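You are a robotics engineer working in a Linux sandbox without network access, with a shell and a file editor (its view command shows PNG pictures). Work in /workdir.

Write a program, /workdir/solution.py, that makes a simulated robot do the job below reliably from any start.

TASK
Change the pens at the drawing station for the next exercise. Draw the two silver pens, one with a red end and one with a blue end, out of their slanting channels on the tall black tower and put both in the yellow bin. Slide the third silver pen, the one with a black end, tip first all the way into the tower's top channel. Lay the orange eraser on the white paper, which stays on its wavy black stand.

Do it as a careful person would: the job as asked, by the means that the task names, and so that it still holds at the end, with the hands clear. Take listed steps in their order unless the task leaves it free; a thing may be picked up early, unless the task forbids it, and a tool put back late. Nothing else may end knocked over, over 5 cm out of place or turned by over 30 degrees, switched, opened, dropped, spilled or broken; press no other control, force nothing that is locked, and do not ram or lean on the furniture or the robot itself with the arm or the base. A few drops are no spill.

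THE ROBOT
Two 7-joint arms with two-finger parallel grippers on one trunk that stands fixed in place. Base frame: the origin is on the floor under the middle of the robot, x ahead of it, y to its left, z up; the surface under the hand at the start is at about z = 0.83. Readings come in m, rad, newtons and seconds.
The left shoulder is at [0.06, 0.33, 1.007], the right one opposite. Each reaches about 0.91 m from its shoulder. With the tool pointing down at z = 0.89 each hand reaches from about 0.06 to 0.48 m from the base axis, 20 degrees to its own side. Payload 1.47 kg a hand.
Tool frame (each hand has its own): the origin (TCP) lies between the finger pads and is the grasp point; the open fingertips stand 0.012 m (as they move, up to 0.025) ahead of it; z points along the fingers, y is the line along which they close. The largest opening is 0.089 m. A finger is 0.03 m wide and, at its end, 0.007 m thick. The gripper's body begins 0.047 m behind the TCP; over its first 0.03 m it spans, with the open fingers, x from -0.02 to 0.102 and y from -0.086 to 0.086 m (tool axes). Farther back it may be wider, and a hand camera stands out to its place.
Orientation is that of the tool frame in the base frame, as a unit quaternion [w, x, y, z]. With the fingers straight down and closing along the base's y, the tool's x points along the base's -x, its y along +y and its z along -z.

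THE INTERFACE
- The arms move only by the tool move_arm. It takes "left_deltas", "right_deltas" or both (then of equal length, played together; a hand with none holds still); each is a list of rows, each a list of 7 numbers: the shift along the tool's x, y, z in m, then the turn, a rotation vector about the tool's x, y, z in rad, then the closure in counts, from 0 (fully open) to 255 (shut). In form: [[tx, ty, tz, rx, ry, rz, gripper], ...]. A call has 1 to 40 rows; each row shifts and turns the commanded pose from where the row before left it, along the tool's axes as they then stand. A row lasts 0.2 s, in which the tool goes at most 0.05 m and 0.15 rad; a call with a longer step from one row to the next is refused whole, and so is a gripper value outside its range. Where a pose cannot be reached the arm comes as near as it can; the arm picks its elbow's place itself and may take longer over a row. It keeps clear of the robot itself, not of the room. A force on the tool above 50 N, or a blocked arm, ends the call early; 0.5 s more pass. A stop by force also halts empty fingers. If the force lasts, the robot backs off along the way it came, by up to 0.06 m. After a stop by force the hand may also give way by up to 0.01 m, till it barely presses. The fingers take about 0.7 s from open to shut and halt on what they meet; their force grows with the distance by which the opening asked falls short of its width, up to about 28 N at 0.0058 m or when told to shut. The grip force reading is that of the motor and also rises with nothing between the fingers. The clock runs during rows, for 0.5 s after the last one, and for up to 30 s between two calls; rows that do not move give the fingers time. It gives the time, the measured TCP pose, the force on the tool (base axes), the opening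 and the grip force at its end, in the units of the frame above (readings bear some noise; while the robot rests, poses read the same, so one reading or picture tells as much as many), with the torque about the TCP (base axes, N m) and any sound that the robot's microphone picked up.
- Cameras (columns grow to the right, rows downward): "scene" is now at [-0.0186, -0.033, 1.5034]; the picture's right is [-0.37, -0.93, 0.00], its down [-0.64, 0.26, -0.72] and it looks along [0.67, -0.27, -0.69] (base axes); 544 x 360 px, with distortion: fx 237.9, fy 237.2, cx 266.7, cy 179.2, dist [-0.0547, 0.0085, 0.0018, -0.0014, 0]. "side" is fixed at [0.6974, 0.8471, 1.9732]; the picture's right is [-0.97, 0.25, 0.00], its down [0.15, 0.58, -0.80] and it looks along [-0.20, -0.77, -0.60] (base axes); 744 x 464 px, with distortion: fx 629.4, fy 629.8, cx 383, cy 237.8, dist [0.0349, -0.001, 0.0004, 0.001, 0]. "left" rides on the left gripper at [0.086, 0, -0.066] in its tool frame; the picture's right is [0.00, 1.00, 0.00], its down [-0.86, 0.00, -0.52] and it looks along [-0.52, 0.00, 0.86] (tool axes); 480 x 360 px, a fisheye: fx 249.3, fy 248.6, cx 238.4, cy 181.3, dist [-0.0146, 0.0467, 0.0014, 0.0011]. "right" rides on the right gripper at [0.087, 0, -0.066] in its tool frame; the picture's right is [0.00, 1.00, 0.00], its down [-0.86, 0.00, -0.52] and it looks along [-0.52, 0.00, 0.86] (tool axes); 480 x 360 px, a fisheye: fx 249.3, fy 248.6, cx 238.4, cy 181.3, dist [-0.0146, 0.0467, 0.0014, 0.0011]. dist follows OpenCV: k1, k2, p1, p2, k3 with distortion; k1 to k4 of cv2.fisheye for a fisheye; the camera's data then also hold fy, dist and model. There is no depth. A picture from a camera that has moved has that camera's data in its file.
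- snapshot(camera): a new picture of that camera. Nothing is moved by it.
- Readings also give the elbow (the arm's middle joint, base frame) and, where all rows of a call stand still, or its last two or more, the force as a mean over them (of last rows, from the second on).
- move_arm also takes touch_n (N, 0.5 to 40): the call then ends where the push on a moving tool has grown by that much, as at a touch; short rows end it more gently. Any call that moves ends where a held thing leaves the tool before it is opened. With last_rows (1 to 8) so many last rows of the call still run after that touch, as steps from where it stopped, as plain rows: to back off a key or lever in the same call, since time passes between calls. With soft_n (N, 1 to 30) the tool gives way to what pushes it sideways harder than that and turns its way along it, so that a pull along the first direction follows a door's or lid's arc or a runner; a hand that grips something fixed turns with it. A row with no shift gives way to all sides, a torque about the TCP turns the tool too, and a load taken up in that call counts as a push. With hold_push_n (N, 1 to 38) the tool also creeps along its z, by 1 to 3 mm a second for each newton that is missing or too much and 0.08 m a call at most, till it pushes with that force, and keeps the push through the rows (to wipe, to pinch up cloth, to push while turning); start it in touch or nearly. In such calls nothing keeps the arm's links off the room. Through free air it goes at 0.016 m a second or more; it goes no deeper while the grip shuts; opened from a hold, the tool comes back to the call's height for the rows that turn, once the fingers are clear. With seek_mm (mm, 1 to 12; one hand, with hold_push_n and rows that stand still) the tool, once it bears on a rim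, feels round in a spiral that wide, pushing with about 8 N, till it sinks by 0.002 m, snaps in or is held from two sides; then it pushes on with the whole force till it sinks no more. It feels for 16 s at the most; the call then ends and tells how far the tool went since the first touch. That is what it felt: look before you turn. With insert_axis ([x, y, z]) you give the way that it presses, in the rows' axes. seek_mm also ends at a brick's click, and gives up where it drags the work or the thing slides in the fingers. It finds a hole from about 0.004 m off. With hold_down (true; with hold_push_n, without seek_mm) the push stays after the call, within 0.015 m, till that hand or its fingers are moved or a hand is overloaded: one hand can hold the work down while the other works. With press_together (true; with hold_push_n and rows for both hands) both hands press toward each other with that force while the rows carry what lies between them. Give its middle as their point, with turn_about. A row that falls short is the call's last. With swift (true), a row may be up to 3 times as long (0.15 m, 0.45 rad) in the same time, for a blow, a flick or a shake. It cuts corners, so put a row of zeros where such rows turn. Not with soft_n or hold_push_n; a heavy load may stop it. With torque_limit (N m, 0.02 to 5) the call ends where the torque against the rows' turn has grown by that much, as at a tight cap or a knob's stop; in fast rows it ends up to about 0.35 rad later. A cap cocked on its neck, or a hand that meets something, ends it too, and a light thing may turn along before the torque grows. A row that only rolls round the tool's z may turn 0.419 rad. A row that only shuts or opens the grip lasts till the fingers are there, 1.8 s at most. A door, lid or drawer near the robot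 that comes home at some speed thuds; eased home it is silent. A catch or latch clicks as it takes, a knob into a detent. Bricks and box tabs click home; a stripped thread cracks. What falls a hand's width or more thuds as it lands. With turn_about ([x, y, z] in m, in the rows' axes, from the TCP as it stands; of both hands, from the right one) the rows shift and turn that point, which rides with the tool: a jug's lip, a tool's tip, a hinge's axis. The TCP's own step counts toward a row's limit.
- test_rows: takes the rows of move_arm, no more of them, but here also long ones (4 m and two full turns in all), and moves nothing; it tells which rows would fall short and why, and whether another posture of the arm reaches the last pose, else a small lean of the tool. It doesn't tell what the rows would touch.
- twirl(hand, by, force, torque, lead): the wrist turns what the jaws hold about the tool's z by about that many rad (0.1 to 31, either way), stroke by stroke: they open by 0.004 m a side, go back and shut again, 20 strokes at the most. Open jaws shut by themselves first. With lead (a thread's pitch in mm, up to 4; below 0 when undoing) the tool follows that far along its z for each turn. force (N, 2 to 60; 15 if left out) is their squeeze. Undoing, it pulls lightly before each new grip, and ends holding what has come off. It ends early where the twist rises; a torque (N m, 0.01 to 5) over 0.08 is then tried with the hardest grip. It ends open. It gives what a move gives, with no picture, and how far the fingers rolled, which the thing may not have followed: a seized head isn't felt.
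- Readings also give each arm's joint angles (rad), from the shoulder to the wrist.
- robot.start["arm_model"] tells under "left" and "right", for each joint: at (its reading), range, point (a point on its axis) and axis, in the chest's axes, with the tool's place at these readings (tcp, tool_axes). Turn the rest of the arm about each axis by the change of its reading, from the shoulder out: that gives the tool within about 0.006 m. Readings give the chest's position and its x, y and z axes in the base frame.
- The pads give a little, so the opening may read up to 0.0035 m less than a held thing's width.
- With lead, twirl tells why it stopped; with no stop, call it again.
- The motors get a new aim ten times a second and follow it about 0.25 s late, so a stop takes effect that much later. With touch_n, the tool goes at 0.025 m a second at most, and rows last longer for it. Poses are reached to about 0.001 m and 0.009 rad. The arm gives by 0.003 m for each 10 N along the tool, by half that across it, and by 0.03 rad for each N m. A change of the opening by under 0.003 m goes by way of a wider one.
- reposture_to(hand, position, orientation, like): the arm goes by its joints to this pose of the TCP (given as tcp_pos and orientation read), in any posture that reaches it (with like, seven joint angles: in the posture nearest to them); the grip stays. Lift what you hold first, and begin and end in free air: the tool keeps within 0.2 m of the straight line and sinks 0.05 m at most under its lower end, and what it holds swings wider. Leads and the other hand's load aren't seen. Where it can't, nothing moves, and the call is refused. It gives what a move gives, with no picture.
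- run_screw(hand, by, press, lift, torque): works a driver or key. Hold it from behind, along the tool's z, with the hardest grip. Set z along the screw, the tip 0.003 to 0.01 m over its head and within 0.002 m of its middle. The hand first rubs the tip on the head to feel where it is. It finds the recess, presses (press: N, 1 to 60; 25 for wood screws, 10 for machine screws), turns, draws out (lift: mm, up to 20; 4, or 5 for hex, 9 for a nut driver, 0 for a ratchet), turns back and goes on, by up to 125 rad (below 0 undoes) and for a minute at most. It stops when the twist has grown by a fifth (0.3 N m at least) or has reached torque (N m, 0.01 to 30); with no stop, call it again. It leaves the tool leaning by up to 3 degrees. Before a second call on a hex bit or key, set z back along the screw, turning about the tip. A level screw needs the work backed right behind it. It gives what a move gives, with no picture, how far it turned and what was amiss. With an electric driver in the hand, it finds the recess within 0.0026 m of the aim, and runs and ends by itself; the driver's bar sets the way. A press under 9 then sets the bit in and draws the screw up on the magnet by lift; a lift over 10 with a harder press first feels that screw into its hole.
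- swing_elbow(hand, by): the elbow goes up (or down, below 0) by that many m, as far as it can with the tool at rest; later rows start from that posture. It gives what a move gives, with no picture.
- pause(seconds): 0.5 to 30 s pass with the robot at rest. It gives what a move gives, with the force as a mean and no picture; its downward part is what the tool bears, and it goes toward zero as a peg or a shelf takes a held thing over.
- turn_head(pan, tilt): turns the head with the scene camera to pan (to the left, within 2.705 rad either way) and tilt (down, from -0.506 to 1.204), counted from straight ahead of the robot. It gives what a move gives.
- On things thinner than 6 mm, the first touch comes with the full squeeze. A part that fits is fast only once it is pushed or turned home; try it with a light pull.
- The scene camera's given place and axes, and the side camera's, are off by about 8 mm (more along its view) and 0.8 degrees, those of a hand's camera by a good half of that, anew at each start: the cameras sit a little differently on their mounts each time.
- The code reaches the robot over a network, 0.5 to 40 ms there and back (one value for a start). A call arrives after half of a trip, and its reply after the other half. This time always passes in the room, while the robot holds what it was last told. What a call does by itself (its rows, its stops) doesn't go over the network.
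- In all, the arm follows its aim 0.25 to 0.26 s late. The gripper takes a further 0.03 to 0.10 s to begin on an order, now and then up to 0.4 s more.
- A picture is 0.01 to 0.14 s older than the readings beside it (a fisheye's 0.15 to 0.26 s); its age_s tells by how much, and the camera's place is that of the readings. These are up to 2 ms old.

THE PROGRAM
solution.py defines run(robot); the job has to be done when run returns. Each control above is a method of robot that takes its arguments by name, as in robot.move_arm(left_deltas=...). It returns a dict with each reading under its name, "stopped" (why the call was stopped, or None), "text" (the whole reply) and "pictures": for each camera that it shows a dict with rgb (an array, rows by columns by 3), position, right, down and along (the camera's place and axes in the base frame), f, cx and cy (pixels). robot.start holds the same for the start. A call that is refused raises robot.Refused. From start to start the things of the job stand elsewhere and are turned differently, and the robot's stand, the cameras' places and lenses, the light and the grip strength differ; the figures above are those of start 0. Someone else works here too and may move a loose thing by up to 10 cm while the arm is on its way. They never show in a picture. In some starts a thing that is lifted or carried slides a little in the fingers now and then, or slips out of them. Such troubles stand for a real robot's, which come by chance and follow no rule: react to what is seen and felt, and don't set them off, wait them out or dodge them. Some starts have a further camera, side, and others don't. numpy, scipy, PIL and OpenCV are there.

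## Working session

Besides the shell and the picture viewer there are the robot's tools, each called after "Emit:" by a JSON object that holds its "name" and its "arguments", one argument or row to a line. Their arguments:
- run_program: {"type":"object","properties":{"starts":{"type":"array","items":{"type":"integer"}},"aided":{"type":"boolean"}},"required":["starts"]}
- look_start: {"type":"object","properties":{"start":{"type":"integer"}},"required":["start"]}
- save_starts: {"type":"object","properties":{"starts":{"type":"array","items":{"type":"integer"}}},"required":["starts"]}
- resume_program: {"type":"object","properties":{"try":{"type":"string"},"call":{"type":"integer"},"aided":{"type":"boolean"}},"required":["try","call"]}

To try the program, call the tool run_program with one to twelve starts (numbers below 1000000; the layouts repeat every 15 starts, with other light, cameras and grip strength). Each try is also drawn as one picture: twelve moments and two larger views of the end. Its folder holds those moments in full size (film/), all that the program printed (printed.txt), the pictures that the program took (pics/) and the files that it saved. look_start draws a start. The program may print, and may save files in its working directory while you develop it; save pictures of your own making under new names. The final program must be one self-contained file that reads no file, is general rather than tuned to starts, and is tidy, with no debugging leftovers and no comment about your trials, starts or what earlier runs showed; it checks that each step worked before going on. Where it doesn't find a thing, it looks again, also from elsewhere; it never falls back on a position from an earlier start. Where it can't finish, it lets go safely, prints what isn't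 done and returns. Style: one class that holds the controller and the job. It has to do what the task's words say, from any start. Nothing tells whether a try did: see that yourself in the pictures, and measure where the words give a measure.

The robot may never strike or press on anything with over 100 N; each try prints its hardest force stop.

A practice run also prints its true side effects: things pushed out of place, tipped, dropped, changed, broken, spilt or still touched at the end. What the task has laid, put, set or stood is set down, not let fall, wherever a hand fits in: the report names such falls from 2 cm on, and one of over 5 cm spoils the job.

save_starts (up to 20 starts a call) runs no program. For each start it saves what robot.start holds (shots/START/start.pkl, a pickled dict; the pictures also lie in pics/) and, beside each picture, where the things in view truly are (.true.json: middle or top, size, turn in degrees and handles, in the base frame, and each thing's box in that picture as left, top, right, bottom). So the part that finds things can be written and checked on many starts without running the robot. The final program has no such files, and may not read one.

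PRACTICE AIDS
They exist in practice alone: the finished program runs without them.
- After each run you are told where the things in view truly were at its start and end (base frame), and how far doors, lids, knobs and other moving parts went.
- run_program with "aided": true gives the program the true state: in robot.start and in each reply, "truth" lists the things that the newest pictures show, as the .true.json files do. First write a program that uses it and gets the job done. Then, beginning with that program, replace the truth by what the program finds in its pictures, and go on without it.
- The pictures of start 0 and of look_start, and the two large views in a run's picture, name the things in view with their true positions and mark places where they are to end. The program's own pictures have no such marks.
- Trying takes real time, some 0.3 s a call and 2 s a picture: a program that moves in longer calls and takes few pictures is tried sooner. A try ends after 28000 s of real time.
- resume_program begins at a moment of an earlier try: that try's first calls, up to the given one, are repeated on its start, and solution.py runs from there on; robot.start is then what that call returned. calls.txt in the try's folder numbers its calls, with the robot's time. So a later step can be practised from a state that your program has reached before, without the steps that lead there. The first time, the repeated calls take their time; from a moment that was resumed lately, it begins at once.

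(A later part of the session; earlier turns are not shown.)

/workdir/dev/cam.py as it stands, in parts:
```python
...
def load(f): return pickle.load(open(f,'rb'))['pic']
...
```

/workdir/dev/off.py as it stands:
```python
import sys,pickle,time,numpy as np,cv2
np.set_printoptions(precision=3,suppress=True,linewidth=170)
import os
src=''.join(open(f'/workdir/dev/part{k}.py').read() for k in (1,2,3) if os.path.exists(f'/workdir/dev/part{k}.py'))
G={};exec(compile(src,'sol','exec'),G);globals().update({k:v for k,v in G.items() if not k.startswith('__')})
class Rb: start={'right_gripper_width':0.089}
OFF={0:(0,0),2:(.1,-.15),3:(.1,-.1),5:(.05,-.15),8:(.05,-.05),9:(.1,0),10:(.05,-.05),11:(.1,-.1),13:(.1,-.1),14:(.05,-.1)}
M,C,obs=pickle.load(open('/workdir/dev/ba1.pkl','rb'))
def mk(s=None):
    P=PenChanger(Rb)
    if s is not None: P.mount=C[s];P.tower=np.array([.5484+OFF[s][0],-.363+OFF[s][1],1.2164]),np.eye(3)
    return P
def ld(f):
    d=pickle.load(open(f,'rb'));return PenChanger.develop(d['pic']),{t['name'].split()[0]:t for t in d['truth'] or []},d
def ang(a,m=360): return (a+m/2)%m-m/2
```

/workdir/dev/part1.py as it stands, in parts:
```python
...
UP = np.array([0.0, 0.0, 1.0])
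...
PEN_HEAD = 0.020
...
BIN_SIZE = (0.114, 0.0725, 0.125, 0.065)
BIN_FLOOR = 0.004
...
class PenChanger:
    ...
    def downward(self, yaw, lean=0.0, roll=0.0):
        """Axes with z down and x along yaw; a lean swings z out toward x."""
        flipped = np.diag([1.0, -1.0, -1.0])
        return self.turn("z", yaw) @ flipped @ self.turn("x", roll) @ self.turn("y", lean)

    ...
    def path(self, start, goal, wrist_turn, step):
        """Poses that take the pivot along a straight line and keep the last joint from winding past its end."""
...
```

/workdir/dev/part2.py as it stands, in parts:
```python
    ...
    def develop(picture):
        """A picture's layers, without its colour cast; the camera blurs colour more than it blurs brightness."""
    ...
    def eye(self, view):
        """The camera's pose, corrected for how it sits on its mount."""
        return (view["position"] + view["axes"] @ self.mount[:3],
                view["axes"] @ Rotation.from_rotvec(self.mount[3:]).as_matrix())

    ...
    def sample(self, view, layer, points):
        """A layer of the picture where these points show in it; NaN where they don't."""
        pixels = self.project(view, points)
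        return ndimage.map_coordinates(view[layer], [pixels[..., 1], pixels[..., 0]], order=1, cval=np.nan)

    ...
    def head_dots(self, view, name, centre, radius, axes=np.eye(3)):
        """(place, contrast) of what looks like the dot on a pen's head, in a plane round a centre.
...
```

```bash
cd /workdir/dev; cat > ib0.py <<'E'
from off import *
import glob,multiprocessing as mp,warnings
warnings.filterwarnings('ignore')
def one(f):
    d=pickle.load(open(f,'rb')); P=mk(); P.mount=d['mount'];P.tower=d['tower'];P.table=d['table'];P.places=d.get('places',{})
    T={x['name'].split()[0]:x for x in d['truth'] or []}
    if d['cargo'] or 'parts' not in T: return []
    b=T['parts']; c=np.r_[b['centre'][:2],0.83]; a=P.downward(b['yaw']-90); v=P.develop(d['pic']); out=[]
    if np.linalg.norm((P.eye(v)[0]-c)[:2])>0.16: return []
    for col in ('red','blue'):
        inb=col in T and T[col]['centre'][2]<0.95 and (np.abs((np.array(T[col]['centre'])-c)@a)[:2]<BIN_SIZE[:2]).all()
        n=0
        for dot,con in P.head_dots(v,col+' pen',c+(BIN_FLOOR+PEN_HEAD)*UP,0.15):
            if con>0.25 and (np.abs((dot-c)@a)[:2]<BIN_SIZE[:2]).all():
                ring=dot+0.0065*np.array([[np.cos(t),np.sin(t),0] for t in np.arange(8)*np.pi/4])
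                out.append((f[14:],col,bool(inb),n,round(float(con),2),round(float(P.sample(v,col,dot[None])[0]),3),int(P.sample(v,'grey',dot[None])[0]),round(float(P.sample(v,'yellow',ring).mean()),2)));n+=1
        if inb and not n: out.append((f[14:],col,True,-1,0,0,0,0))
    return out
J=[]
for lg in sorted(glob.glob('/workdir/runs/02[2-8]*/log.txt')+glob.glob('/workdir/runs/03[15]*/log.txt')):
    for l in open(lg):
        w=l.split()
        if len(w)>3 and w[1]=='LOOK' and w[3] in('is_seen_in_bin','find'): J.append(os.path.dirname(lg)+f'/{w[2]}.pkl')
if __name__=='__main__':
    with mp.Pool(2) as p: R=sum(p.map(one,[j for j in J if os.path.exists(j)]),[])
    pickle.dump(R,open('ib0.pkl','wb'))
    for col in('red','blue'):
        X=np.array([r[4:] for r in R if r[1]==col and r[2] and r[3]==0]); print(col,'true',len(X),'missed',sum(r[1]==col and r[3]==-1 for r in R)); print(np.percentile(X,[0,2,10,50,100],axis=0))
        for r in R:
            if r[1]==col and (not r[2] or r[3]>0): print('  ',r)
E
time python3 ib0.py
```

```text
red true 481 missed 21
[[  0.32    0.033  23.     -0.02 ]
 [  0.422   0.064  30.     -0.02 ]
 [  0.65    0.087  39.      0.   ]
 [  0.99    0.138  59.      0.01 ]
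 [  1.99    0.285 138.      0.14 ]]
   ('022_start23/v058.pkl', 'red', True, 1, 0.27, 0.03, 18, 0.11)
   ('022_start24/v010.pkl', 'red', True, 1, 0.29, -0.003, 28, 0.13)
   ('022_start24/v020.pkl', 'red', True, 1, 0.44, 0.117, 20, 0.11)
   ('022_start24/v023.pkl', 'red', True, 1, 0.67, 0.047, 14, 0.13)
   ('022_start24/v023.pkl', 'red', True, 2, 0.31, 0.022, 30, 0.11)
   ('022_start24/v026.pkl', 'red', True, 1, 0.51, 0.045, 29, 0.14)
   ('022_start24/v029.pkl', 'red', True, 1, 0.95, 0.015, 17, 0.14)
   ('022_start24/v029.pkl', 'red', True, 2, 0.45, 0.023, 34, 0.15)
   ('022_start24/v043.pkl', 'red', True, 1, 0.46, 0.049, 21, 0.12)
   ('022_start24/v043.pkl', 'red', True, 2, 0.41, -0.059, 24, 0.13)
   ('022_start24/v046.pkl', 'red', True, 1, 0.54, 0.108, 20, 0.12)
   ('022_start24/v050.pkl', 'red', True, 1, 0.58, 0.062, 27, 0.15)
   ('022_start24/v057.pkl', 'red', True, 1, 0.35, 0.058, 31, 0.09)
   ('022_start24/v060.pkl', 'red', True, 1, 0.29, 0.034, 25, 0.11)
   ('022_start24/v063.pkl', 'red', True, 1, 0.32, 0.064, 27, 0.1)
   ('022_start24/v066.pkl', 'red', True, 1, 0.41, 0.085, 37, 0.1)
   ('022_start24/v069.pkl', 'red', True, 1, 0.35, 0.048, 34, 0.11)
   ('022_start24/v079.pkl', 'red', True, 1, 0.37, 0.057, 26, 0.11)
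   ('022_start24/v082.pkl', 'red', True, 1, 0.37, 0.065, 38, 0.11)
   ('022_start24/v087.pkl', 'red', True, 1, 0.41, 0.165, 48, 0.0)
   ('022_start24/v091.pkl', 'red', True, 1, 0.32, 0.028, 36, 0.1)
   ('022_start24/v094.pkl', 'red', True, 1, 0.51, 0.07, 24, 0.09)
   ('022_start24/v098.pkl', 'red', True, 1, 0.46, 0.073, 25, 0.09)
   ('022_start24/v101.pkl', 'red', True, 1, 0.56, 0.064, 33, 0.11)
   ('022_start24/v105.pkl', 'red', True, 1, 0.41, 0.043, 38, 0.11)
   ('022_start24/v108.pkl', 'red', True, 1, 0.33, 0.045, 41, 0.1)
   ('022_start24/v112.pkl', 'red', True, 1, 0.41, 0.047, 38, 0.1)
   ('022_start24/v121.pkl', 'red', True, 1, 0.43, 0.077, 42, 0.1)
   ('022_start24/v124.pkl', 'red', True, 1, 0.44, 0.062, 33, 0.1)
   ('022_start27/v009.pkl', 'red', True, 1, 0.5, 0.135, 21, 0.15)
   ('022_start27/v015.pkl', 'red', True, 1, 0.27, 0.066, 25, 0.15)
   ('022_start27/v022.pkl', 'red', True, 1, 0.34, 0.027, 54, 0.15)
   ('022_start27/v028.pkl', 'red', True, 1, 0.29, 0.004, 33, 0.15)
   ('022_start27/v031.pkl', 'red', True, 1, 0.48, 0.078, 34, 0.12)
   ('022_start27/v040.pkl', 'red', True, 1, 0.37, 0.027, 37, 0.13)
   ('022_start27/v043.pkl', 'red', True, 1, 0.3, 0.031, 34, 0.14)
   ('022_start27/v046.pkl', 'red', True, 1, 0.32, 0.021, 35, 0.14)
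   ('022_start27/v050.pkl', 'red', True, 1, 0.4, 0.033, 33, 0.14)
   ('022_start27/v055.pkl', 'red', True, 1, 0.43, 0.039, 38, 0.14)
   ('022_start27/v058.pkl', 'red', True, 1, 0.39, 0.014, 36, 0.14)
   ('022_start27/v063.pkl', 'red', True, 1, 0.38, 0.035, 42, 0.13)
   ('022_start27/v066.pkl', 'red', True, 1, 0.29, 0.018, 38, 0.14)
   ('022_start27/v070.pkl', 'red', True, 1, 0.48, 0.037, 40, 0.14)
   ('022_start27/v074.pkl', 'red', True, 1, 0.5, 0.072, 44, 0.1)
   ('022_start27/v079.pkl', 'red', True, 1, 0.49, 0.062, 37, 0.14)
   ('022_start27/v082.pkl', 'red', True, 1, 0.42, 0.075, 44, 0.12)
   ('022_start27/v085.pkl', 'red', True, 1, 0.39, -0.002, 37, 0.13)
   ('022_start27/v088.pkl', 'red', True, 1, 0.47, 0.053, 38, 0.13)
   ('022_start27/v091.pkl', 'red', True, 1, 0.39, 0.032, 45, 0.13)
   ('022_start27/v094.pkl', 'red', True, 1, 0.51, 0.068, 43, 0.12)
   ('022_start27/v097.pkl', 'red', True, 1, 0.51, 0.072, 43, 0.13)
   ('022_start27/v100.pkl', 'red', True, 1, 0.53, 0.083, 46, 0.13)
   ('022_start27/v104.pkl', 'red', True, 1, 0.31, 0.092, 20, 0.11)
   ('022_start27/v105.pkl', 'red', True, 1, 0.26, 0.072, 20, 0.11)
   ('022_start27/v123.pkl', 'red', True, 1, 0.26, -0.085, 22, 0.14)
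   ('022_start27/v130.pkl', 'red', True, 1, 0.43, -0.04, 45, 0.13)
   ('022_start27/v134.pkl', 'red', True, 1, 0.72, 0.056, 27, 0.13)
   ('022_start27/v145.pkl', 'red', True, 1, 0.38, -0.013, 39, 0.13)
   ('022_start27/v147.pkl', 'red', True, 1, 0.71, 0.008, 28, 0.15)
   ('022_start27/v148.pkl', 'red', True, 1, 0.66, 0.059, 31, 0.12)
   ('022_start27/v163.pkl', 'red', True, 1, 0.49, 0.02, 26, 0.14)
   ('022_start27/v173.pkl', 'red', True, 1, 0.69, 0.083, 32, 0.13)
   ('022_start27/v174.pkl', 'red', True, 1, 0.4, -0.011, 35, 0.14)
   ('023_start24/v023.pkl', 'red', True, 1, 0.31, -0.003, 14, 0.14)
   ('023_start25/v028.pkl', 'red', True, 1, 0.29, 0.014, 29, 0.09)
   ('023_start25/v062.pkl', 'red', True, 1, 0.32, -0.042, 30, 0.14)
   ('023_start25/v083.pkl', 'red', True, 1, 0.29, 0.011, 37, 0.12)
   ('023_start25/v093.pkl', 'red', True, 1, 0.28, -0.035, 38, 0.15)
   ('023_start27/v015.pkl', 'red', True, 1, 0.36, 0.029, 35, 0.15)
   ('023_start27/v019.pkl', 'red', True, 1, 0.26, -0.007, 39, 0.15)
   ('023_start27/v022.pkl', 'red', True, 1, 0.34, 0.012, 40, 0.15)
   ('023_start27/v025.pkl', 'red', True, 1, 0.38, 0.01, 45, 0.14)
   ('023_start27/v027.pkl', 'red', True, 1, 0.46, 0.092, 31, 0.15)
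   ('023_start27/v030.pkl', 'red', True, 1, 0.47, 0.018, 34, 0.15)
   ('023_start27/v032.pkl', 'red', True, 1, 0.31, -0.022, 49, 0.14)
   ('023_start27/v037.pkl', 'red', True, 1, 0.26, 0.006, 31, 0.14)
   ('023_start27/v040.pkl', 'red', True, 1, 0.37, 0.024, 42, 0.16)
   ('023_start27/v046.pkl', 'red', True, 1, 0.46, 0.062, 38, 0.15)
   ('023_start27/v047.pkl', 'red', True, 1, 0.56, 0.057, 40, 0.15)
   ('023_start27/v051.pkl', 'red', True, 1, 0.45, 0.02, 45, 0.15)
   ('023_start27/v055.pkl', 'red', True, 1, 0.49, 0.073, 33, 0.16)
   ('023_start27/v060.pkl', 'red', True, 1, 0.28, -0.027, 36, 0.15)
   ('023_start27/v063.pkl', 'red', True, 1, 0.46, 0.08, 32, 0.15)
   ('023_start27/v064.pkl', 'red', True, 1, 0.42, 0.01, 45, 0.15)
   ('023_start27/v068.pkl', 'red', True, 1, 0.37, -0.004, 32, 0.15)
   ('023_start27/v071.pkl', 'red', True, 1, 0.34, 0.054, 31, 0.15)
   ('023_start27/v075.pkl', 'red', True, 1, 0.29, -0.009, 41, 0.16)
   ('023_start27/v078.pkl', 'red', True, 1, 0.42, 0.013, 37, 0.15)
   ('023_start27/v081.pkl', 'red', True, 1, 0.42, 0.053, 45, 0.15)
   ('023_start27/v082.pkl', 'red', True, 1, 0.35, 0.045, 32, 0.16)
   ('023_start27/v086.pkl', 'red', True, 1, 0.37, -0.024, 38, 0.16)
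   ('023_start27/v094.pkl', 'red', True, 1, 0.44, 0.022, 38, 0.15)
   ('023_start27/v102.pkl', 'red', True, 1, 0.48, 0.039, 37, 0.14)
   ('023_start27/v103.pkl', 'red', True, 1, 0.4, 0.079, 32, 0.16)
   ('023_start27/v106.pkl', 'red', True, 1, 0.37, 0.014, 38, 0.15)
   ('023_start27/v107.pkl', 'red', True, 1, 0.38, 0.02, 45, 0.15)
   ('023_start27/v110.pkl', 'red', True, 1, 0.33, 0.033, 39, 0.15)
   ('023_start27/v111.pkl', 'red', True, 1, 0.45, 0.02, 46, 0.15)
   ('023_start27/v114.pkl', 'red', True, 1, 0.41, 0.029, 46, 0.14)
   ('023_start27/v115.pkl', 'red', True, 1, 0.55, 0.091, 31, 0.14)
   ('025_start29/v008.pkl', 'red', True, 1, 0.6, 0.146, 84, 0.04)
   ('025_start29/v009.pkl', 'red', True, 1, 0.91, 0.167, 35, 0.11)
   ('025_start29/v012.pkl', 'red', True, 1, 0.84, 0.147, 36, 0.12)
   ('025_start29/v012.pkl', 'red', True, 2, 0.56, 0.148, 73, 0.07)
   ('025_start29/v015.pkl', 'red', True, 1, 0.58, 0.126, 36, 0.1)
   ('025_start32/v023.pkl', 'red', True, 1, 0.25, -0.04, 28, 0.13)
   ('025_start33/v010.pkl', 'red', True, 1, 0.34, -0.008, 40, 0.12)
   ('025_start34/v012.pkl', 'red', True, 1, 0.33, 0.022, 58, 0.12)
   ('025_start34/v014.pkl', 'red', True, 1, 0.3, -0.039, 48, 0.14)
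   ('027_start104/v009.pkl', 'red', True, 1, 0.26, -0.045, 50, 0.13)
   ('027_start104/v010.pkl', 'red', True, 1, 0.29, -0.019, 51, 0.14)
   ('027_start104/v012.pkl', 'red', True, 1, 0.37, -0.046, 50, 0.14)
   ('027_start106/v009.pkl', 'red', True, 1, 0.45, 0.012, 53, 0.13)
   ('027_start106/v010.pkl', 'red', True, 1, 0.33, -0.014, 46, 0.13)
   ('027_start106/v012.pkl', 'red', True, 1, 0.34, -0.034, 45, 0.13)
   ('027_start108/v009.pkl', 'red', True, 1, 0.33, 0.001, 25, 0.1)
   ('027_start110/v009.pkl', 'red', True, 1, 0.28, -0.02, 45, 0.11)
   ('027_start110/v010.pkl', 'red', True, 1, 0.47, -0.003, 41, 0.12)
   ('027_start110/v012.pkl', 'red', True, 1, 0.49, 0.03, 35, 0.11)
   ('027_start111/v009.pkl', 'red', True, 1, 0.44, -0.014, 41, 0.12)
   ('027_start111/v010.pkl', 'red', True, 1, 0.37, -0.012, 60, 0.12)
   ('027_start111/v012.pkl', 'red', True, 1, 0.35, -0.02, 50, 0.12)
   ('027_start112/v009.pkl', 'red', True, 1, 0.31, -0.023, 50, 0.14)
   ('027_start112/v010.pkl', 'red', True, 1, 0.32, -0.013, 49, 0.13)
   ('027_start114/v010.pkl', 'red', True, 1, 0.34, 0.057, 24, 0.1)
   ('027_start114/v012.pkl', 'red', True, 1, 0.31, 0.101, 16, 0.1)
   ('027_start115/v009.pkl', 'red', True, 1, 0.26, 0.008, 36, 0.1)
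   ('028_start111/v009.pkl', 'red', True, 1, 0.44, -0.027, 37, 0.12)
   ('028_start111/v010.pkl', 'red', True, 1, 0.6, 0.025, 43, 0.12)
   ('028_start111/v012.pkl', 'red', True, 1, 0.59, 0.057, 25, 0.12)
   ('028_start117/v009.pkl', 'red', True, 1, 0.46, -0.035, 49, 0.15)
   ('028_start117/v010.pkl', 'red', True, 1, 0.41, -0.024, 48, 0.15)
   ('028_start117/v012.pkl', 'red', True, 1, 0.42, 0.006, 65, 0.15)
   ('028_start118/v009.pkl', 'red', True, 1, 0.4, 0.001, 28, 0.13)
   ('028_start118/v010.pkl', 'red', True, 1, 0.35, 0.006, 26, 0.14)
   ('028_start118/v012.pkl', 'red', True, 1, 0.45, -0.005, 33, 0.13)
   ('028_start119/v009.pkl', 'red', True, 1, 0.37, -0.035, 68, 0.14)
   ('028_start119/v010.pkl', 'red', True, 1, 0.34, -0.023, 64, 0.14)
   ('028_start119/v012.pkl', 'red', True, 1, 0.33, -0.02, 69, 0.14)
   ('028_start122/v009.pkl', 'red', True, 1, 0.26, -0.031, 57, 0.14)
   ('028_start122/v010.pkl', 'red', True, 1, 0.27, -0.049, 57, 0.14)
   ('028_start124/v010.pkl', 'red', True, 1, 0.3, 0.002, 51, 0.11)
   ('031_start141/v009.pkl', 'red', True, 1, 0.28, -0.053, 55, 0.13)
   ('031_start141/v010.pkl', 'red', True, 1, 0.31, -0.053, 57, 0.13)
   ('031_start141/v012.pkl', 'red', True, 1, 0.38, -0.037, 56, 0.13)
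   ('031_start143/v009.pkl', 'red', True, 1, 0.37, -0.018, 39, 0.13)
   ('031_start143/v010.pkl', 'red', True, 1, 0.29, -0.0, 44, 0.13)
   ('031_start143/v012.pkl', 'red', True, 1, 0.35, 0.001, 42, 0.13)
   ('035_start154/v009.pkl', 'red', True, 1, 0.28, -0.041, 52, 0.13)
   ('035_start154/v010.pkl', 'red', True, 1, 0.29, -0.044, 61, 0.13)
   ('035_start154/v012.pkl', 'red', True, 1, 0.29, -0.033, 55, 0.13)
   ('035_start155/v020.pkl', 'red', True, 1, 0.31, 0.027, 48, 0.1)
   ('035_start155/v034.pkl', 'red', True, 1, 0.38, 0.044, 48, 0.11)
   ('035_start155/v053.pkl', 'red', True, 1, 0.26, 0.006, 41, 0.12)
   ('035_start155/v055.pkl', 'red', True, 1, 0.34, 0.04, 42, 0.11)
   ('035_start156/v012.pkl', 'red', True, 1, 0.3, -0.033, 58, 0.13)
   ('035_start157/v010.pkl', 'red', True, 1, 0.26, -0.001, 50, 0.13)
   ('035_start157/v015.pkl', 'red', True, 1, 0.29, -0.001, 51, 0.13)
   ('035_start157/v016.pkl', 'red', True, 1, 0.26, -0.019, 45, 0.13)
   ('035_start158/v010.pkl', 'red', True, 1, 0.34, 0.013, 44, 0.13)
   ('035_start158/v019.pkl', 'red', True, 1, 0.3, -0.026, 45, 0.13)
   ('035_start158/v020.pkl', 'red', True, 1, 0.33, 0.034, 37, 0.14)
   ('035_start158/v021.pkl', 'red', True, 1, 0.5, 0.067, 40, 0.13)
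   ('035_start158/v028.pkl', 'red', True, 1, 0.27, -0.011, 54, 0.13)
blue true 308 missed 42
[[  0.27   -0.281  14.     -0.02 ]
 [  0.371  -0.174  17.42   -0.02 ]
 [  0.547  -0.039  32.     -0.02 ]
 [  0.86    0.046  51.      0.01 ]
 [  1.52    0.114 142.      0.14 ]]
   ('022_start23/v015.pkl', 'blue', True, 1, 0.41, -0.167, 28, 0.1)
   ('022_start23/v018.pkl', 'blue', True, 1, 0.59, -0.012, 37, 0.06)
   ('022_start23/v028.pkl', 'blue', True, 1, 0.51, -0.16, 31, 0.11)
   ('022_start23/v031.pkl', 'blue', True, 1, 0.64, -0.116, 32, 0.09)
   ('022_start23/v034.pkl', 'blue', True, 1, 0.51, -0.113, 25, 0.09)
   ('022_start23/v037.pkl', 'blue', True, 1, 0.42, -0.126, 33, 0.09)
   ('022_start23/v040.pkl', 'blue', True, 1, 0.41, -0.124, 22, 0.08)
   ('022_start23/v043.pkl', 'blue', True, 1, 0.54, -0.147, 28, 0.09)
   ('022_start23/v046.pkl', 'blue', True, 1, 0.54, -0.107, 31, 0.09)
   ('022_start23/v049.pkl', 'blue', True, 1, 0.46, 0.038, 30, 0.02)
   ('022_start23/v052.pkl', 'blue', True, 1, 0.52, -0.071, 36, 0.09)
   ('022_start23/v058.pkl', 'blue', True, 1, 0.39, -0.158, 18, 0.1)
   ('022_start23/v066.pkl', 'blue', True, 1, 0.27, -0.191, 22, 0.12)
   ('022_start23/v073.pkl', 'blue', True, 1, 0.58, 0.019, 17, 0.05)
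   ('022_start23/v077.pkl', 'blue', True, 1, 0.48, -0.166, 20, 0.12)
   ('022_start23/v081.pkl', 'blue', True, 1, 0.52, -0.183, 17, 0.12)
   ('022_start23/v085.pkl', 'blue', True, 1, 0.5, -0.17, 22, 0.12)
   ('022_start24/v012.pkl', 'blue', True, 1, 0.48, -0.223, 34, 0.12)
   ('022_start24/v026.pkl', 'blue', True, 1, 0.38, -0.15, 41, 0.11)
   ('022_start25/v015.pkl', 'blue', True, 1, 0.31, -0.119, 35, 0.07)
   ('022_start25/v028.pkl', 'blue', True, 1, 0.42, -0.18, 26, 0.11)
   ('022_start25/v039.pkl', 'blue', True, 1, 0.7, -0.185, 24, 0.14)
   ('022_start25/v045.pkl', 'blue', True, 1, 0.49, -0.147, 31, 0.1)
   ('022_start25/v059.pkl', 'blue', True, 1, 0.47, -0.15, 42, 0.11)
   ('022_start25/v062.pkl', 'blue', True, 1, 0.42, -0.159, 38, 0.11)
   ('022_start25/v077.pkl', 'blue', True, 1, 0.33, -0.168, 32, 0.1)
   ('022_start25/v086.pkl', 'blue', True, 1, 0.35, -0.176, 35, 0.11)
   ('022_start25/v141.pkl', 'blue', True, 1, 0.32, -0.181, 29, 0.1)
   ('022_start25/v156.pkl', 'blue', True, 1, 0.33, -0.174, 33, 0.1)
   ('022_start27/v018.pkl', 'blue', True, 1, 0.65, -0.224, 47, 0.13)
   ('022_start27/v018.pkl', 'blue', True, 2, 0.27, -0.254, 25, 0.14)
   ('022_start27/v022.pkl', 'blue', True, 1, 0.52, -0.209, 49, 0.14)
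   ('022_start27/v028.pkl', 'blue', True, 1, 0.73, -0.207, 41, 0.15)
   ('022_start27/v028.pkl', 'blue', True, 2, 0.66, -0.202, 10, 0.15)
   ('022_start27/v031.pkl', 'blue', True, 1, 0.6, -0.186, 46, 0.13)
   ('022_start27/v031.pkl', 'blue', True, 2, 0.27, -0.218, 10, 0.15)
   ('022_start27/v037.pkl', 'blue', True, 1, 0.84, -0.161, 5, 0.14)
   ('022_start27/v040.pkl', 'blue', True, 1, 0.33, -0.241, 13, 0.15)
   ('022_start27/v043.pkl', 'blue', True, 1, 0.64, -0.187, 8, 0.14)
   ('022_start27/v046.pkl', 'blue', True, 1, 0.48, -0.237, 40, 0.15)
   ('022_start27/v050.pkl', 'blue', True, 1, 0.83, -0.186, 42, 0.14)
   ('022_start27/v050.pkl', 'blue', True, 2, 0.27, -0.223, 12, 0.14)
   ('022_start27/v055.pkl', 'blue', True, 1, 0.69, -0.214, 45, 0.14)
   ('022_start27/v058.pkl', 'blue', True, 1, 0.86, -0.163, 44, 0.14)
   ('022_start27/v063.pkl', 'blue', True, 1, 0.57, -0.257, 37, 0.14)
   ('022_start27/v066.pkl', 'blue', True, 1, 0.57, -0.237, 40, 0.14)
   ('022_start27/v074.pkl', 'blue', True, 1, 0.71, -0.187, 30, 0.13)
   ('022_start27/v079.pkl', 'blue', True, 1, 0.46, -0.202, 11, 0.15)
   ('022_start27/v082.pkl', 'blue', True, 1, 0.75, -0.147, 52, 0.14)
   ('022_start27/v085.pkl', 'blue', True, 1, 0.82, -0.18, 42, 0.14)
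   ('022_start27/v085.pkl', 'blue', True, 2, 0.3, -0.233, 13, 0.14)
   ('022_start27/v088.pkl', 'blue', True, 1, 0.65, -0.203, 49, 0.14)
   ('022_start27/v091.pkl', 'blue', True, 1, 0.84, -0.17, 45, 0.14)
   ('022_start27/v091.pkl', 'blue', True, 2, 0.29, -0.223, 11, 0.14)
   ('022_start27/v094.pkl', 'blue', True, 1, 0.86, -0.169, 43, 0.14)
   ('022_start27/v094.pkl', 'blue', True, 2, 0.55, -0.214, 13, 0.13)
   ('022_start27/v097.pkl', 'blue', True, 1, 0.52, -0.225, 38, 0.14)
   ('022_start27/v097.pkl', 'blue', True, 2, 0.29, -0.226, 14, 0.14)
   ('022_start27/v100.pkl', 'blue', True, 1, 0.56, -0.213, 39, 0.14)
   ('022_start27/v131.pkl', 'blue', True, 1, 0.42, -0.199, 27, 0.13)
   ('022_start27/v136.pkl', 'blue', True, 1, 0.31, -0.142, 33, 0.1)
   ('022_start27/v145.pkl', 'blue', True, 1, 0.65, -0.107, 30, 0.12)
   ('022_start27/v163.pkl', 'blue', True, 1, 0.37, -0.174, 34, 0.13)
   ('022_start27/v173.pkl', 'blue', True, 1, 0.71, -0.139, 27, 0.13)
   ('022_start27/v174.pkl', 'blue', True, 1, 0.58, -0.213, 26, 0.14)
   ('022_start27/v177.pkl', 'blue', True, 1, 0.73, -0.168, 24, 0.14)
   ('023_start24/v012.pkl', 'blue', True, 1, 0.26, -0.264, 29, 0.13)
   ('023_start24/v022.pkl', 'blue', True, 1, 0.47, -0.208, 40, 0.12)
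   ('023_start24/v023.pkl', 'blue', True, 1, 0.64, -0.209, 31, 0.13)
   ('023_start24/v023.pkl', 'blue', True, 2, 0.39, -0.237, 12, 0.15)
   ('023_start24/v035.pkl', 'blue', True, 1, 0.3, -0.197, 29, 0.1)
   ('023_start24/v039.pkl', 'blue', True, 1, 0.45, -0.184, 21, 0.1)
   ('023_start24/v043.pkl', 'blue', True, 1, 0.46, -0.152, 31, 0.1)
   ('023_start24/v047.pkl', 'blue', True, 1, 0.48, -0.135, 39, 0.1)
   ('023_start24/v051.pkl', 'blue', True, 1, 0.49, -0.165, 24, 0.1)
   ('023_start24/v055.pkl', 'blue', True, 1, 0.53, -0.158, 29, 0.1)
   ('023_start24/v066.pkl', 'blue', True, 1, 0.7, -0.106, 34, 0.1)
   ('023_start25/v012.pkl', 'blue', True, 1, 0.33, -0.15, 37, 0.09)
   ('023_start26/v038.pkl', 'blue', True, 1, 0.32, -0.201, 56, 0.13)
   ('023_start26/v042.pkl', 'blue', True, 1, 0.5, 0.021, 129, -0.01)
   ('023_start27/v012.pkl', 'blue', True, 1, 0.5, -0.207, 51, 0.14)
   ('023_start27/v018.pkl', 'blue', True, 1, 0.35, -0.268, 34, 0.15)
   ('023_start27/v030.pkl', 'blue', True, 1, 0.35, -0.236, 43, 0.15)
   ('023_start27/v068.pkl', 'blue', True, 1, 0.72, -0.098, 48, 0.13)
   ('023_start27/v071.pkl', 'blue', True, 1, 0.87, -0.155, 32, 0.12)
   ('023_start27/v078.pkl', 'blue', True, 1, 0.98, -0.089, 38, 0.12)
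   ('023_start27/v081.pkl', 'blue', True, 1, 0.91, -0.121, 45, 0.13)
   ('023_start27/v082.pkl', 'blue', True, 1, 0.83, -0.117, 41, 0.13)
   ('023_start27/v094.pkl', 'blue', True, 1, 0.69, -0.109, 45, 0.12)
   ('023_start27/v103.pkl', 'blue', True, 1, 0.47, -0.187, 41, 0.13)
   ('023_start27/v106.pkl', 'blue', True, 1, 0.81, -0.113, 39, 0.12)
   ('023_start27/v107.pkl', 'blue', True, 1, 0.49, -0.16, 45, 0.13)
   ('023_start27/v110.pkl', 'blue', True, 1, 0.81, -0.133, 41, 0.13)
   ('023_start27/v114.pkl', 'blue', True, 1, 0.5, -0.17, 39, 0.13)
   ('023_start27/v115.pkl', 'blue', True, 1, 0.71, -0.155, 38, 0.13)
   ('025_start30/v027.pkl', 'blue', True, 1, 0.49, -0.194, 61, 0.13)
   ('025_start31/v014.pkl', 'blue', False, 0, 0.93, 0.155, 47, -0.04)
   ('025_start31/v014.pkl', 'blue', False, 1, 0.56, 0.141, 77, 0.02)
   ('025_start32/v022.pkl', 'blue', True, 1, 0.4, -0.106, 44, 0.1)
   ('025_start33/v011.pkl', 'blue', True, 1, 0.52, -0.246, 32, 0.15)
   ('025_start33/v014.pkl', 'blue', True, 1, 0.41, -0.248, 31, 0.15)
   ('025_start34/v019.pkl', 'blue', True, 1, 0.43, -0.142, 57, 0.11)
   ('025_start34/v022.pkl', 'blue', True, 1, 0.52, -0.19, 54, 0.14)
   ('025_start34/v038.pkl', 'blue', True, 1, 0.63, -0.208, 41, 0.15)
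   ('025_start34/v041.pkl', 'blue', True, 1, 0.57, -0.07, 41, 0.05)
   ('025_start34/v045.pkl', 'blue', True, 1, 0.53, -0.219, 42, 0.14)
   ('025_start34/v048.pkl', 'blue', True, 1, 0.53, -0.194, 45, 0.14)
   ('025_start34/v052.pkl', 'blue', True, 1, 0.62, -0.087, 39, 0.08)
   ('025_start34/v055.pkl', 'blue', True, 1, 0.61, -0.184, 44, 0.14)
   ('025_start34/v059.pkl', 'blue', True, 1, 0.63, -0.163, 53, 0.14)
   ('025_start34/v063.pkl', 'blue', True, 1, 0.43, -0.218, 47, 0.14)
   ('025_start34/v067.pkl', 'blue', True, 1, 0.7, -0.079, 34, 0.08)
   ('025_start34/v070.pkl', 'blue', True, 1, 0.46, -0.209, 40, 0.14)
   ('025_start34/v074.pkl', 'blue', True, 1, 0.67, -0.166, 42, 0.14)
   ('025_start34/v077.pkl', 'blue', True, 1, 0.69, -0.183, 41, 0.14)
   ('025_start34/v081.pkl', 'blue', True, 1, 0.79, -0.187, 38, 0.14)
   ('025_start34/v084.pkl', 'blue', True, 1, 0.6, -0.187, 44, 0.14)
   ('025_start34/v088.pkl', 'blue', True, 1, 0.64, -0.078, 34, 0.07)
   ('025_start34/v091.pkl', 'blue', True, 1, 0.39, -0.224, 39, 0.14)
   ('025_start34/v095.pkl', 'blue', True, 1, 0.65, -0.19, 46, 0.14)
   ('027_start110/v012.pkl', 'blue', True, 1, 0.59, -0.153, 43, 0.1)
   ('027_start111/v012.pkl', 'blue', True, 1, 0.57, -0.164, 38, 0.11)
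   ('027_start112/v012.pkl', 'blue', True, 1, 0.6, -0.189, 53, 0.13)
   ('028_start117/v012.pkl', 'blue', True, 1, 0.73, -0.201, 56, 0.15)
   ('028_start118/v012.pkl', 'blue', True, 1, 0.37, -0.229, 30, 0.13)
   ('028_start121/v012.pkl', 'blue', True, 1, 0.27, -0.234, 58, 0.13)
   ('028_start122/v012.pkl', 'blue', True, 1, 0.36, -0.253, 44, 0.13)
   ('035_start156/v012.pkl', 'blue', True, 1, 0.52, -0.186, 62, 0.12)
   ('035_start157/v019.pkl', 'blue', True, 1, 0.51, 0.061, 105, -0.02)
   ('035_start159/v012.pkl', 'blue', True, 1, 0.51, -0.19, 39, 0.12)
real	4m25.871s
user	4m11.143s
sys	0m32.613s
```

```bash
cd /workdir/dev; python3 drops.py 016 017 018 019 02 031 035 2>/dev/null | grep -v eraser | grep array > /tmp/dr.txt; python3 - <<'E'
import re,numpy as np
R=[]
for l in open('/tmp/dr.txt'):
    a=re.findall(r'\[(.*?)\]',l); p=np.array(a[0].split(),float); q=np.array(a[1].split(','),float)
    R.append((*p,*q,np.linalg.norm((p-q)[:2]),'REAL' in l))
R=np.array(R); print(len(R))
for lo,hi in((0,.1),(.1,.2),(.2,.3),(.3,.5)):
    X=R[(R[:,2]>=lo)&(R[:,2]<hi)]; print(lo,hi,len(X),'floor',int((X[:,5]<-.2).sum()),'dist pct',np.percentile(X[X[:,5]>-.2,6],[50,75,90,100]).round(2))
print(R[R[:,5]<-.2].round(2))
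E
```

```text
21Traceback (most recent call last):
  File "<stdin>", line 8, in <module>
    return _quantile_unchecked(
        a, q, axis, out, overwrite_input, method, keepdims, weights)
    return _ureduce(a,
                    func=_quantile_ureduce_func,
    ...<5 lines>...
                    overwrite_input=overwrite_input,
                    method=method)
    r = func(a, **kwargs)
    result = _quantile(arr,
                       quantiles=q,
    ...<2 lines>...
                       out=out,
                       weights=wgt)
    slices_having_nans = np.isnan(arr[-1, ...])
                                  ~~~^^^^^^^^^
IndexError: index -1 is out of bounds for axis 0 with size 0
```

```bash
cd /workdir/dev; : > /tmp/dr.txt; for d in $(ls ../runs | grep -E '^0(1[4-9]|2|3)'); do [ -f ../runs/$d/log.txt ] && python3 drops.py $d 2>/dev/null | grep -v eraser | grep array >> /tmp/dr.txt; done; python3 - <<'E'
import re,numpy as np
R=[]
for l in open('/tmp/dr.txt'):
    a=re.findall(r'\[(.*?)\]',l); p=np.array(a[0].split(),float); q=np.array(a[1].split(','),float)
    R.append((*p,*q,np.linalg.norm((p-q)[:2]),'REAL' in l))
R=np.array(R); print(len(R))
for lo,hi in((0,.12),(.12,.22),(.22,.3),(.3,.5)):
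    X=R[(R[:,2]>=lo)&(R[:,2]<hi)]
    if len(X): print(lo,hi,len(X),'floor',int((X[:,5]<-.2).sum()),'dist pct',np.percentile(X[X[:,5]>-.2,6],[50,75,90,100]).round(2))
print(R[R[:,5]<-.2].round(2))
E
```

```text
126
0 0.12 12 floor 2 dist pct [0.07 0.09 0.1  0.13]
0.12 0.22 6 floor 0 dist pct [0.05 0.09 0.1  0.1 ]
0.22 0.3 38 floor 2 dist pct [0.07 0.11 0.15 0.27]
0.3 0.5 70 floor 1 dist pct [0.13 0.13 0.15 0.23]
[[-0.33  0.03  0.08 -0.77 -0.32 -0.82  0.56  1.  ]
 [-0.33  0.03  0.08 -0.77 -0.32 -0.82  0.56  1.  ]
 [-0.2   0.18  0.22 -0.36  0.34 -0.82  0.23  0.  ]
 [-0.2   0.21  0.25 -0.42  0.3  -0.82  0.24  0.  ]
 [-0.14  0.1   0.35 -0.71 -0.04 -0.82  0.59  1.  ]]
```

```bash
cd /workdir; ls; ls dev dev/bak; wc -l dev/part*.py solution.py; cat dev/mk.sh
```

```text
__pycache__
dev
pics
runs
shots
solution.py
start0
dev:
b1.py
ba0.py
ba1.pkl
ba1.py
ba2.py
bak
base.py
bin0.py
bn0.py
bn1.py
c.py
cam.py
cr0.py
dbg.py
dots.pkl
drop.py
drop2.py
drops.py
ds.pkl
ds0.py
ds1.pkl
ds1.py
ds2.pkl
ds2.py
ds_s.pkl
e1.py
e2.py
e3.py
e4.py
e5.py
e6.py
ed.py
ev1.pkl
ev1.py
ev10.py
ev2.py
ev3.py
ev4.pkl
ev4.py
ev5.pkl
ev5.py
ev6.py
ev7.pkl
ev7.py
ev8.py
ev9.pkl
ev9.py
hand.py
ib0.pkl
ib0.py
kin.py
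lg.sh
m1.py
mk.sh
mont.py
off.py
ot1.py
ot10.py
ot11.py
ot12.py
ot13.py
ot14.py
ot15.py
ot16.py
ot17.py
ot18.py
ot2.py
ot3.py
ot4.py
ot5.py
ot6.py
ot7.py
ot8.py
ot9.py
part1.py
part2.py
part3.py
pf.pkl
poses.npy
pp1.py
pp2.py
res.py
st0.pkl
st0.py
st1.py
st2.pkl
st2.py
st3.pkl
st3.py
t1.py
t2.py
t3.py
t4.py
tw.pkl
tw0.py
tw1.py
tw2.py
tw3.py
tw4.py
tw5.py
tw6.py
un.py
un2.py
un3.py

dev/bak:
final_a.py
final_b.py
part1.py
part2.py
part2_pre_hand.py
part3.py
part3_pre_hand.py
   422 dev/part1.py
   388 dev/part2.py
   560 dev/part3.py
  1370 solution.py
  2740 total
#!/bin/bash
cd /workdir/dev; cat part1.py part2.py part3.py $@ > ../solution.py; python3 -m py_compile ../solution.py && python3 -m pyflakes ../solution.py 2>/dev/null; wc -l ../solution.py
```

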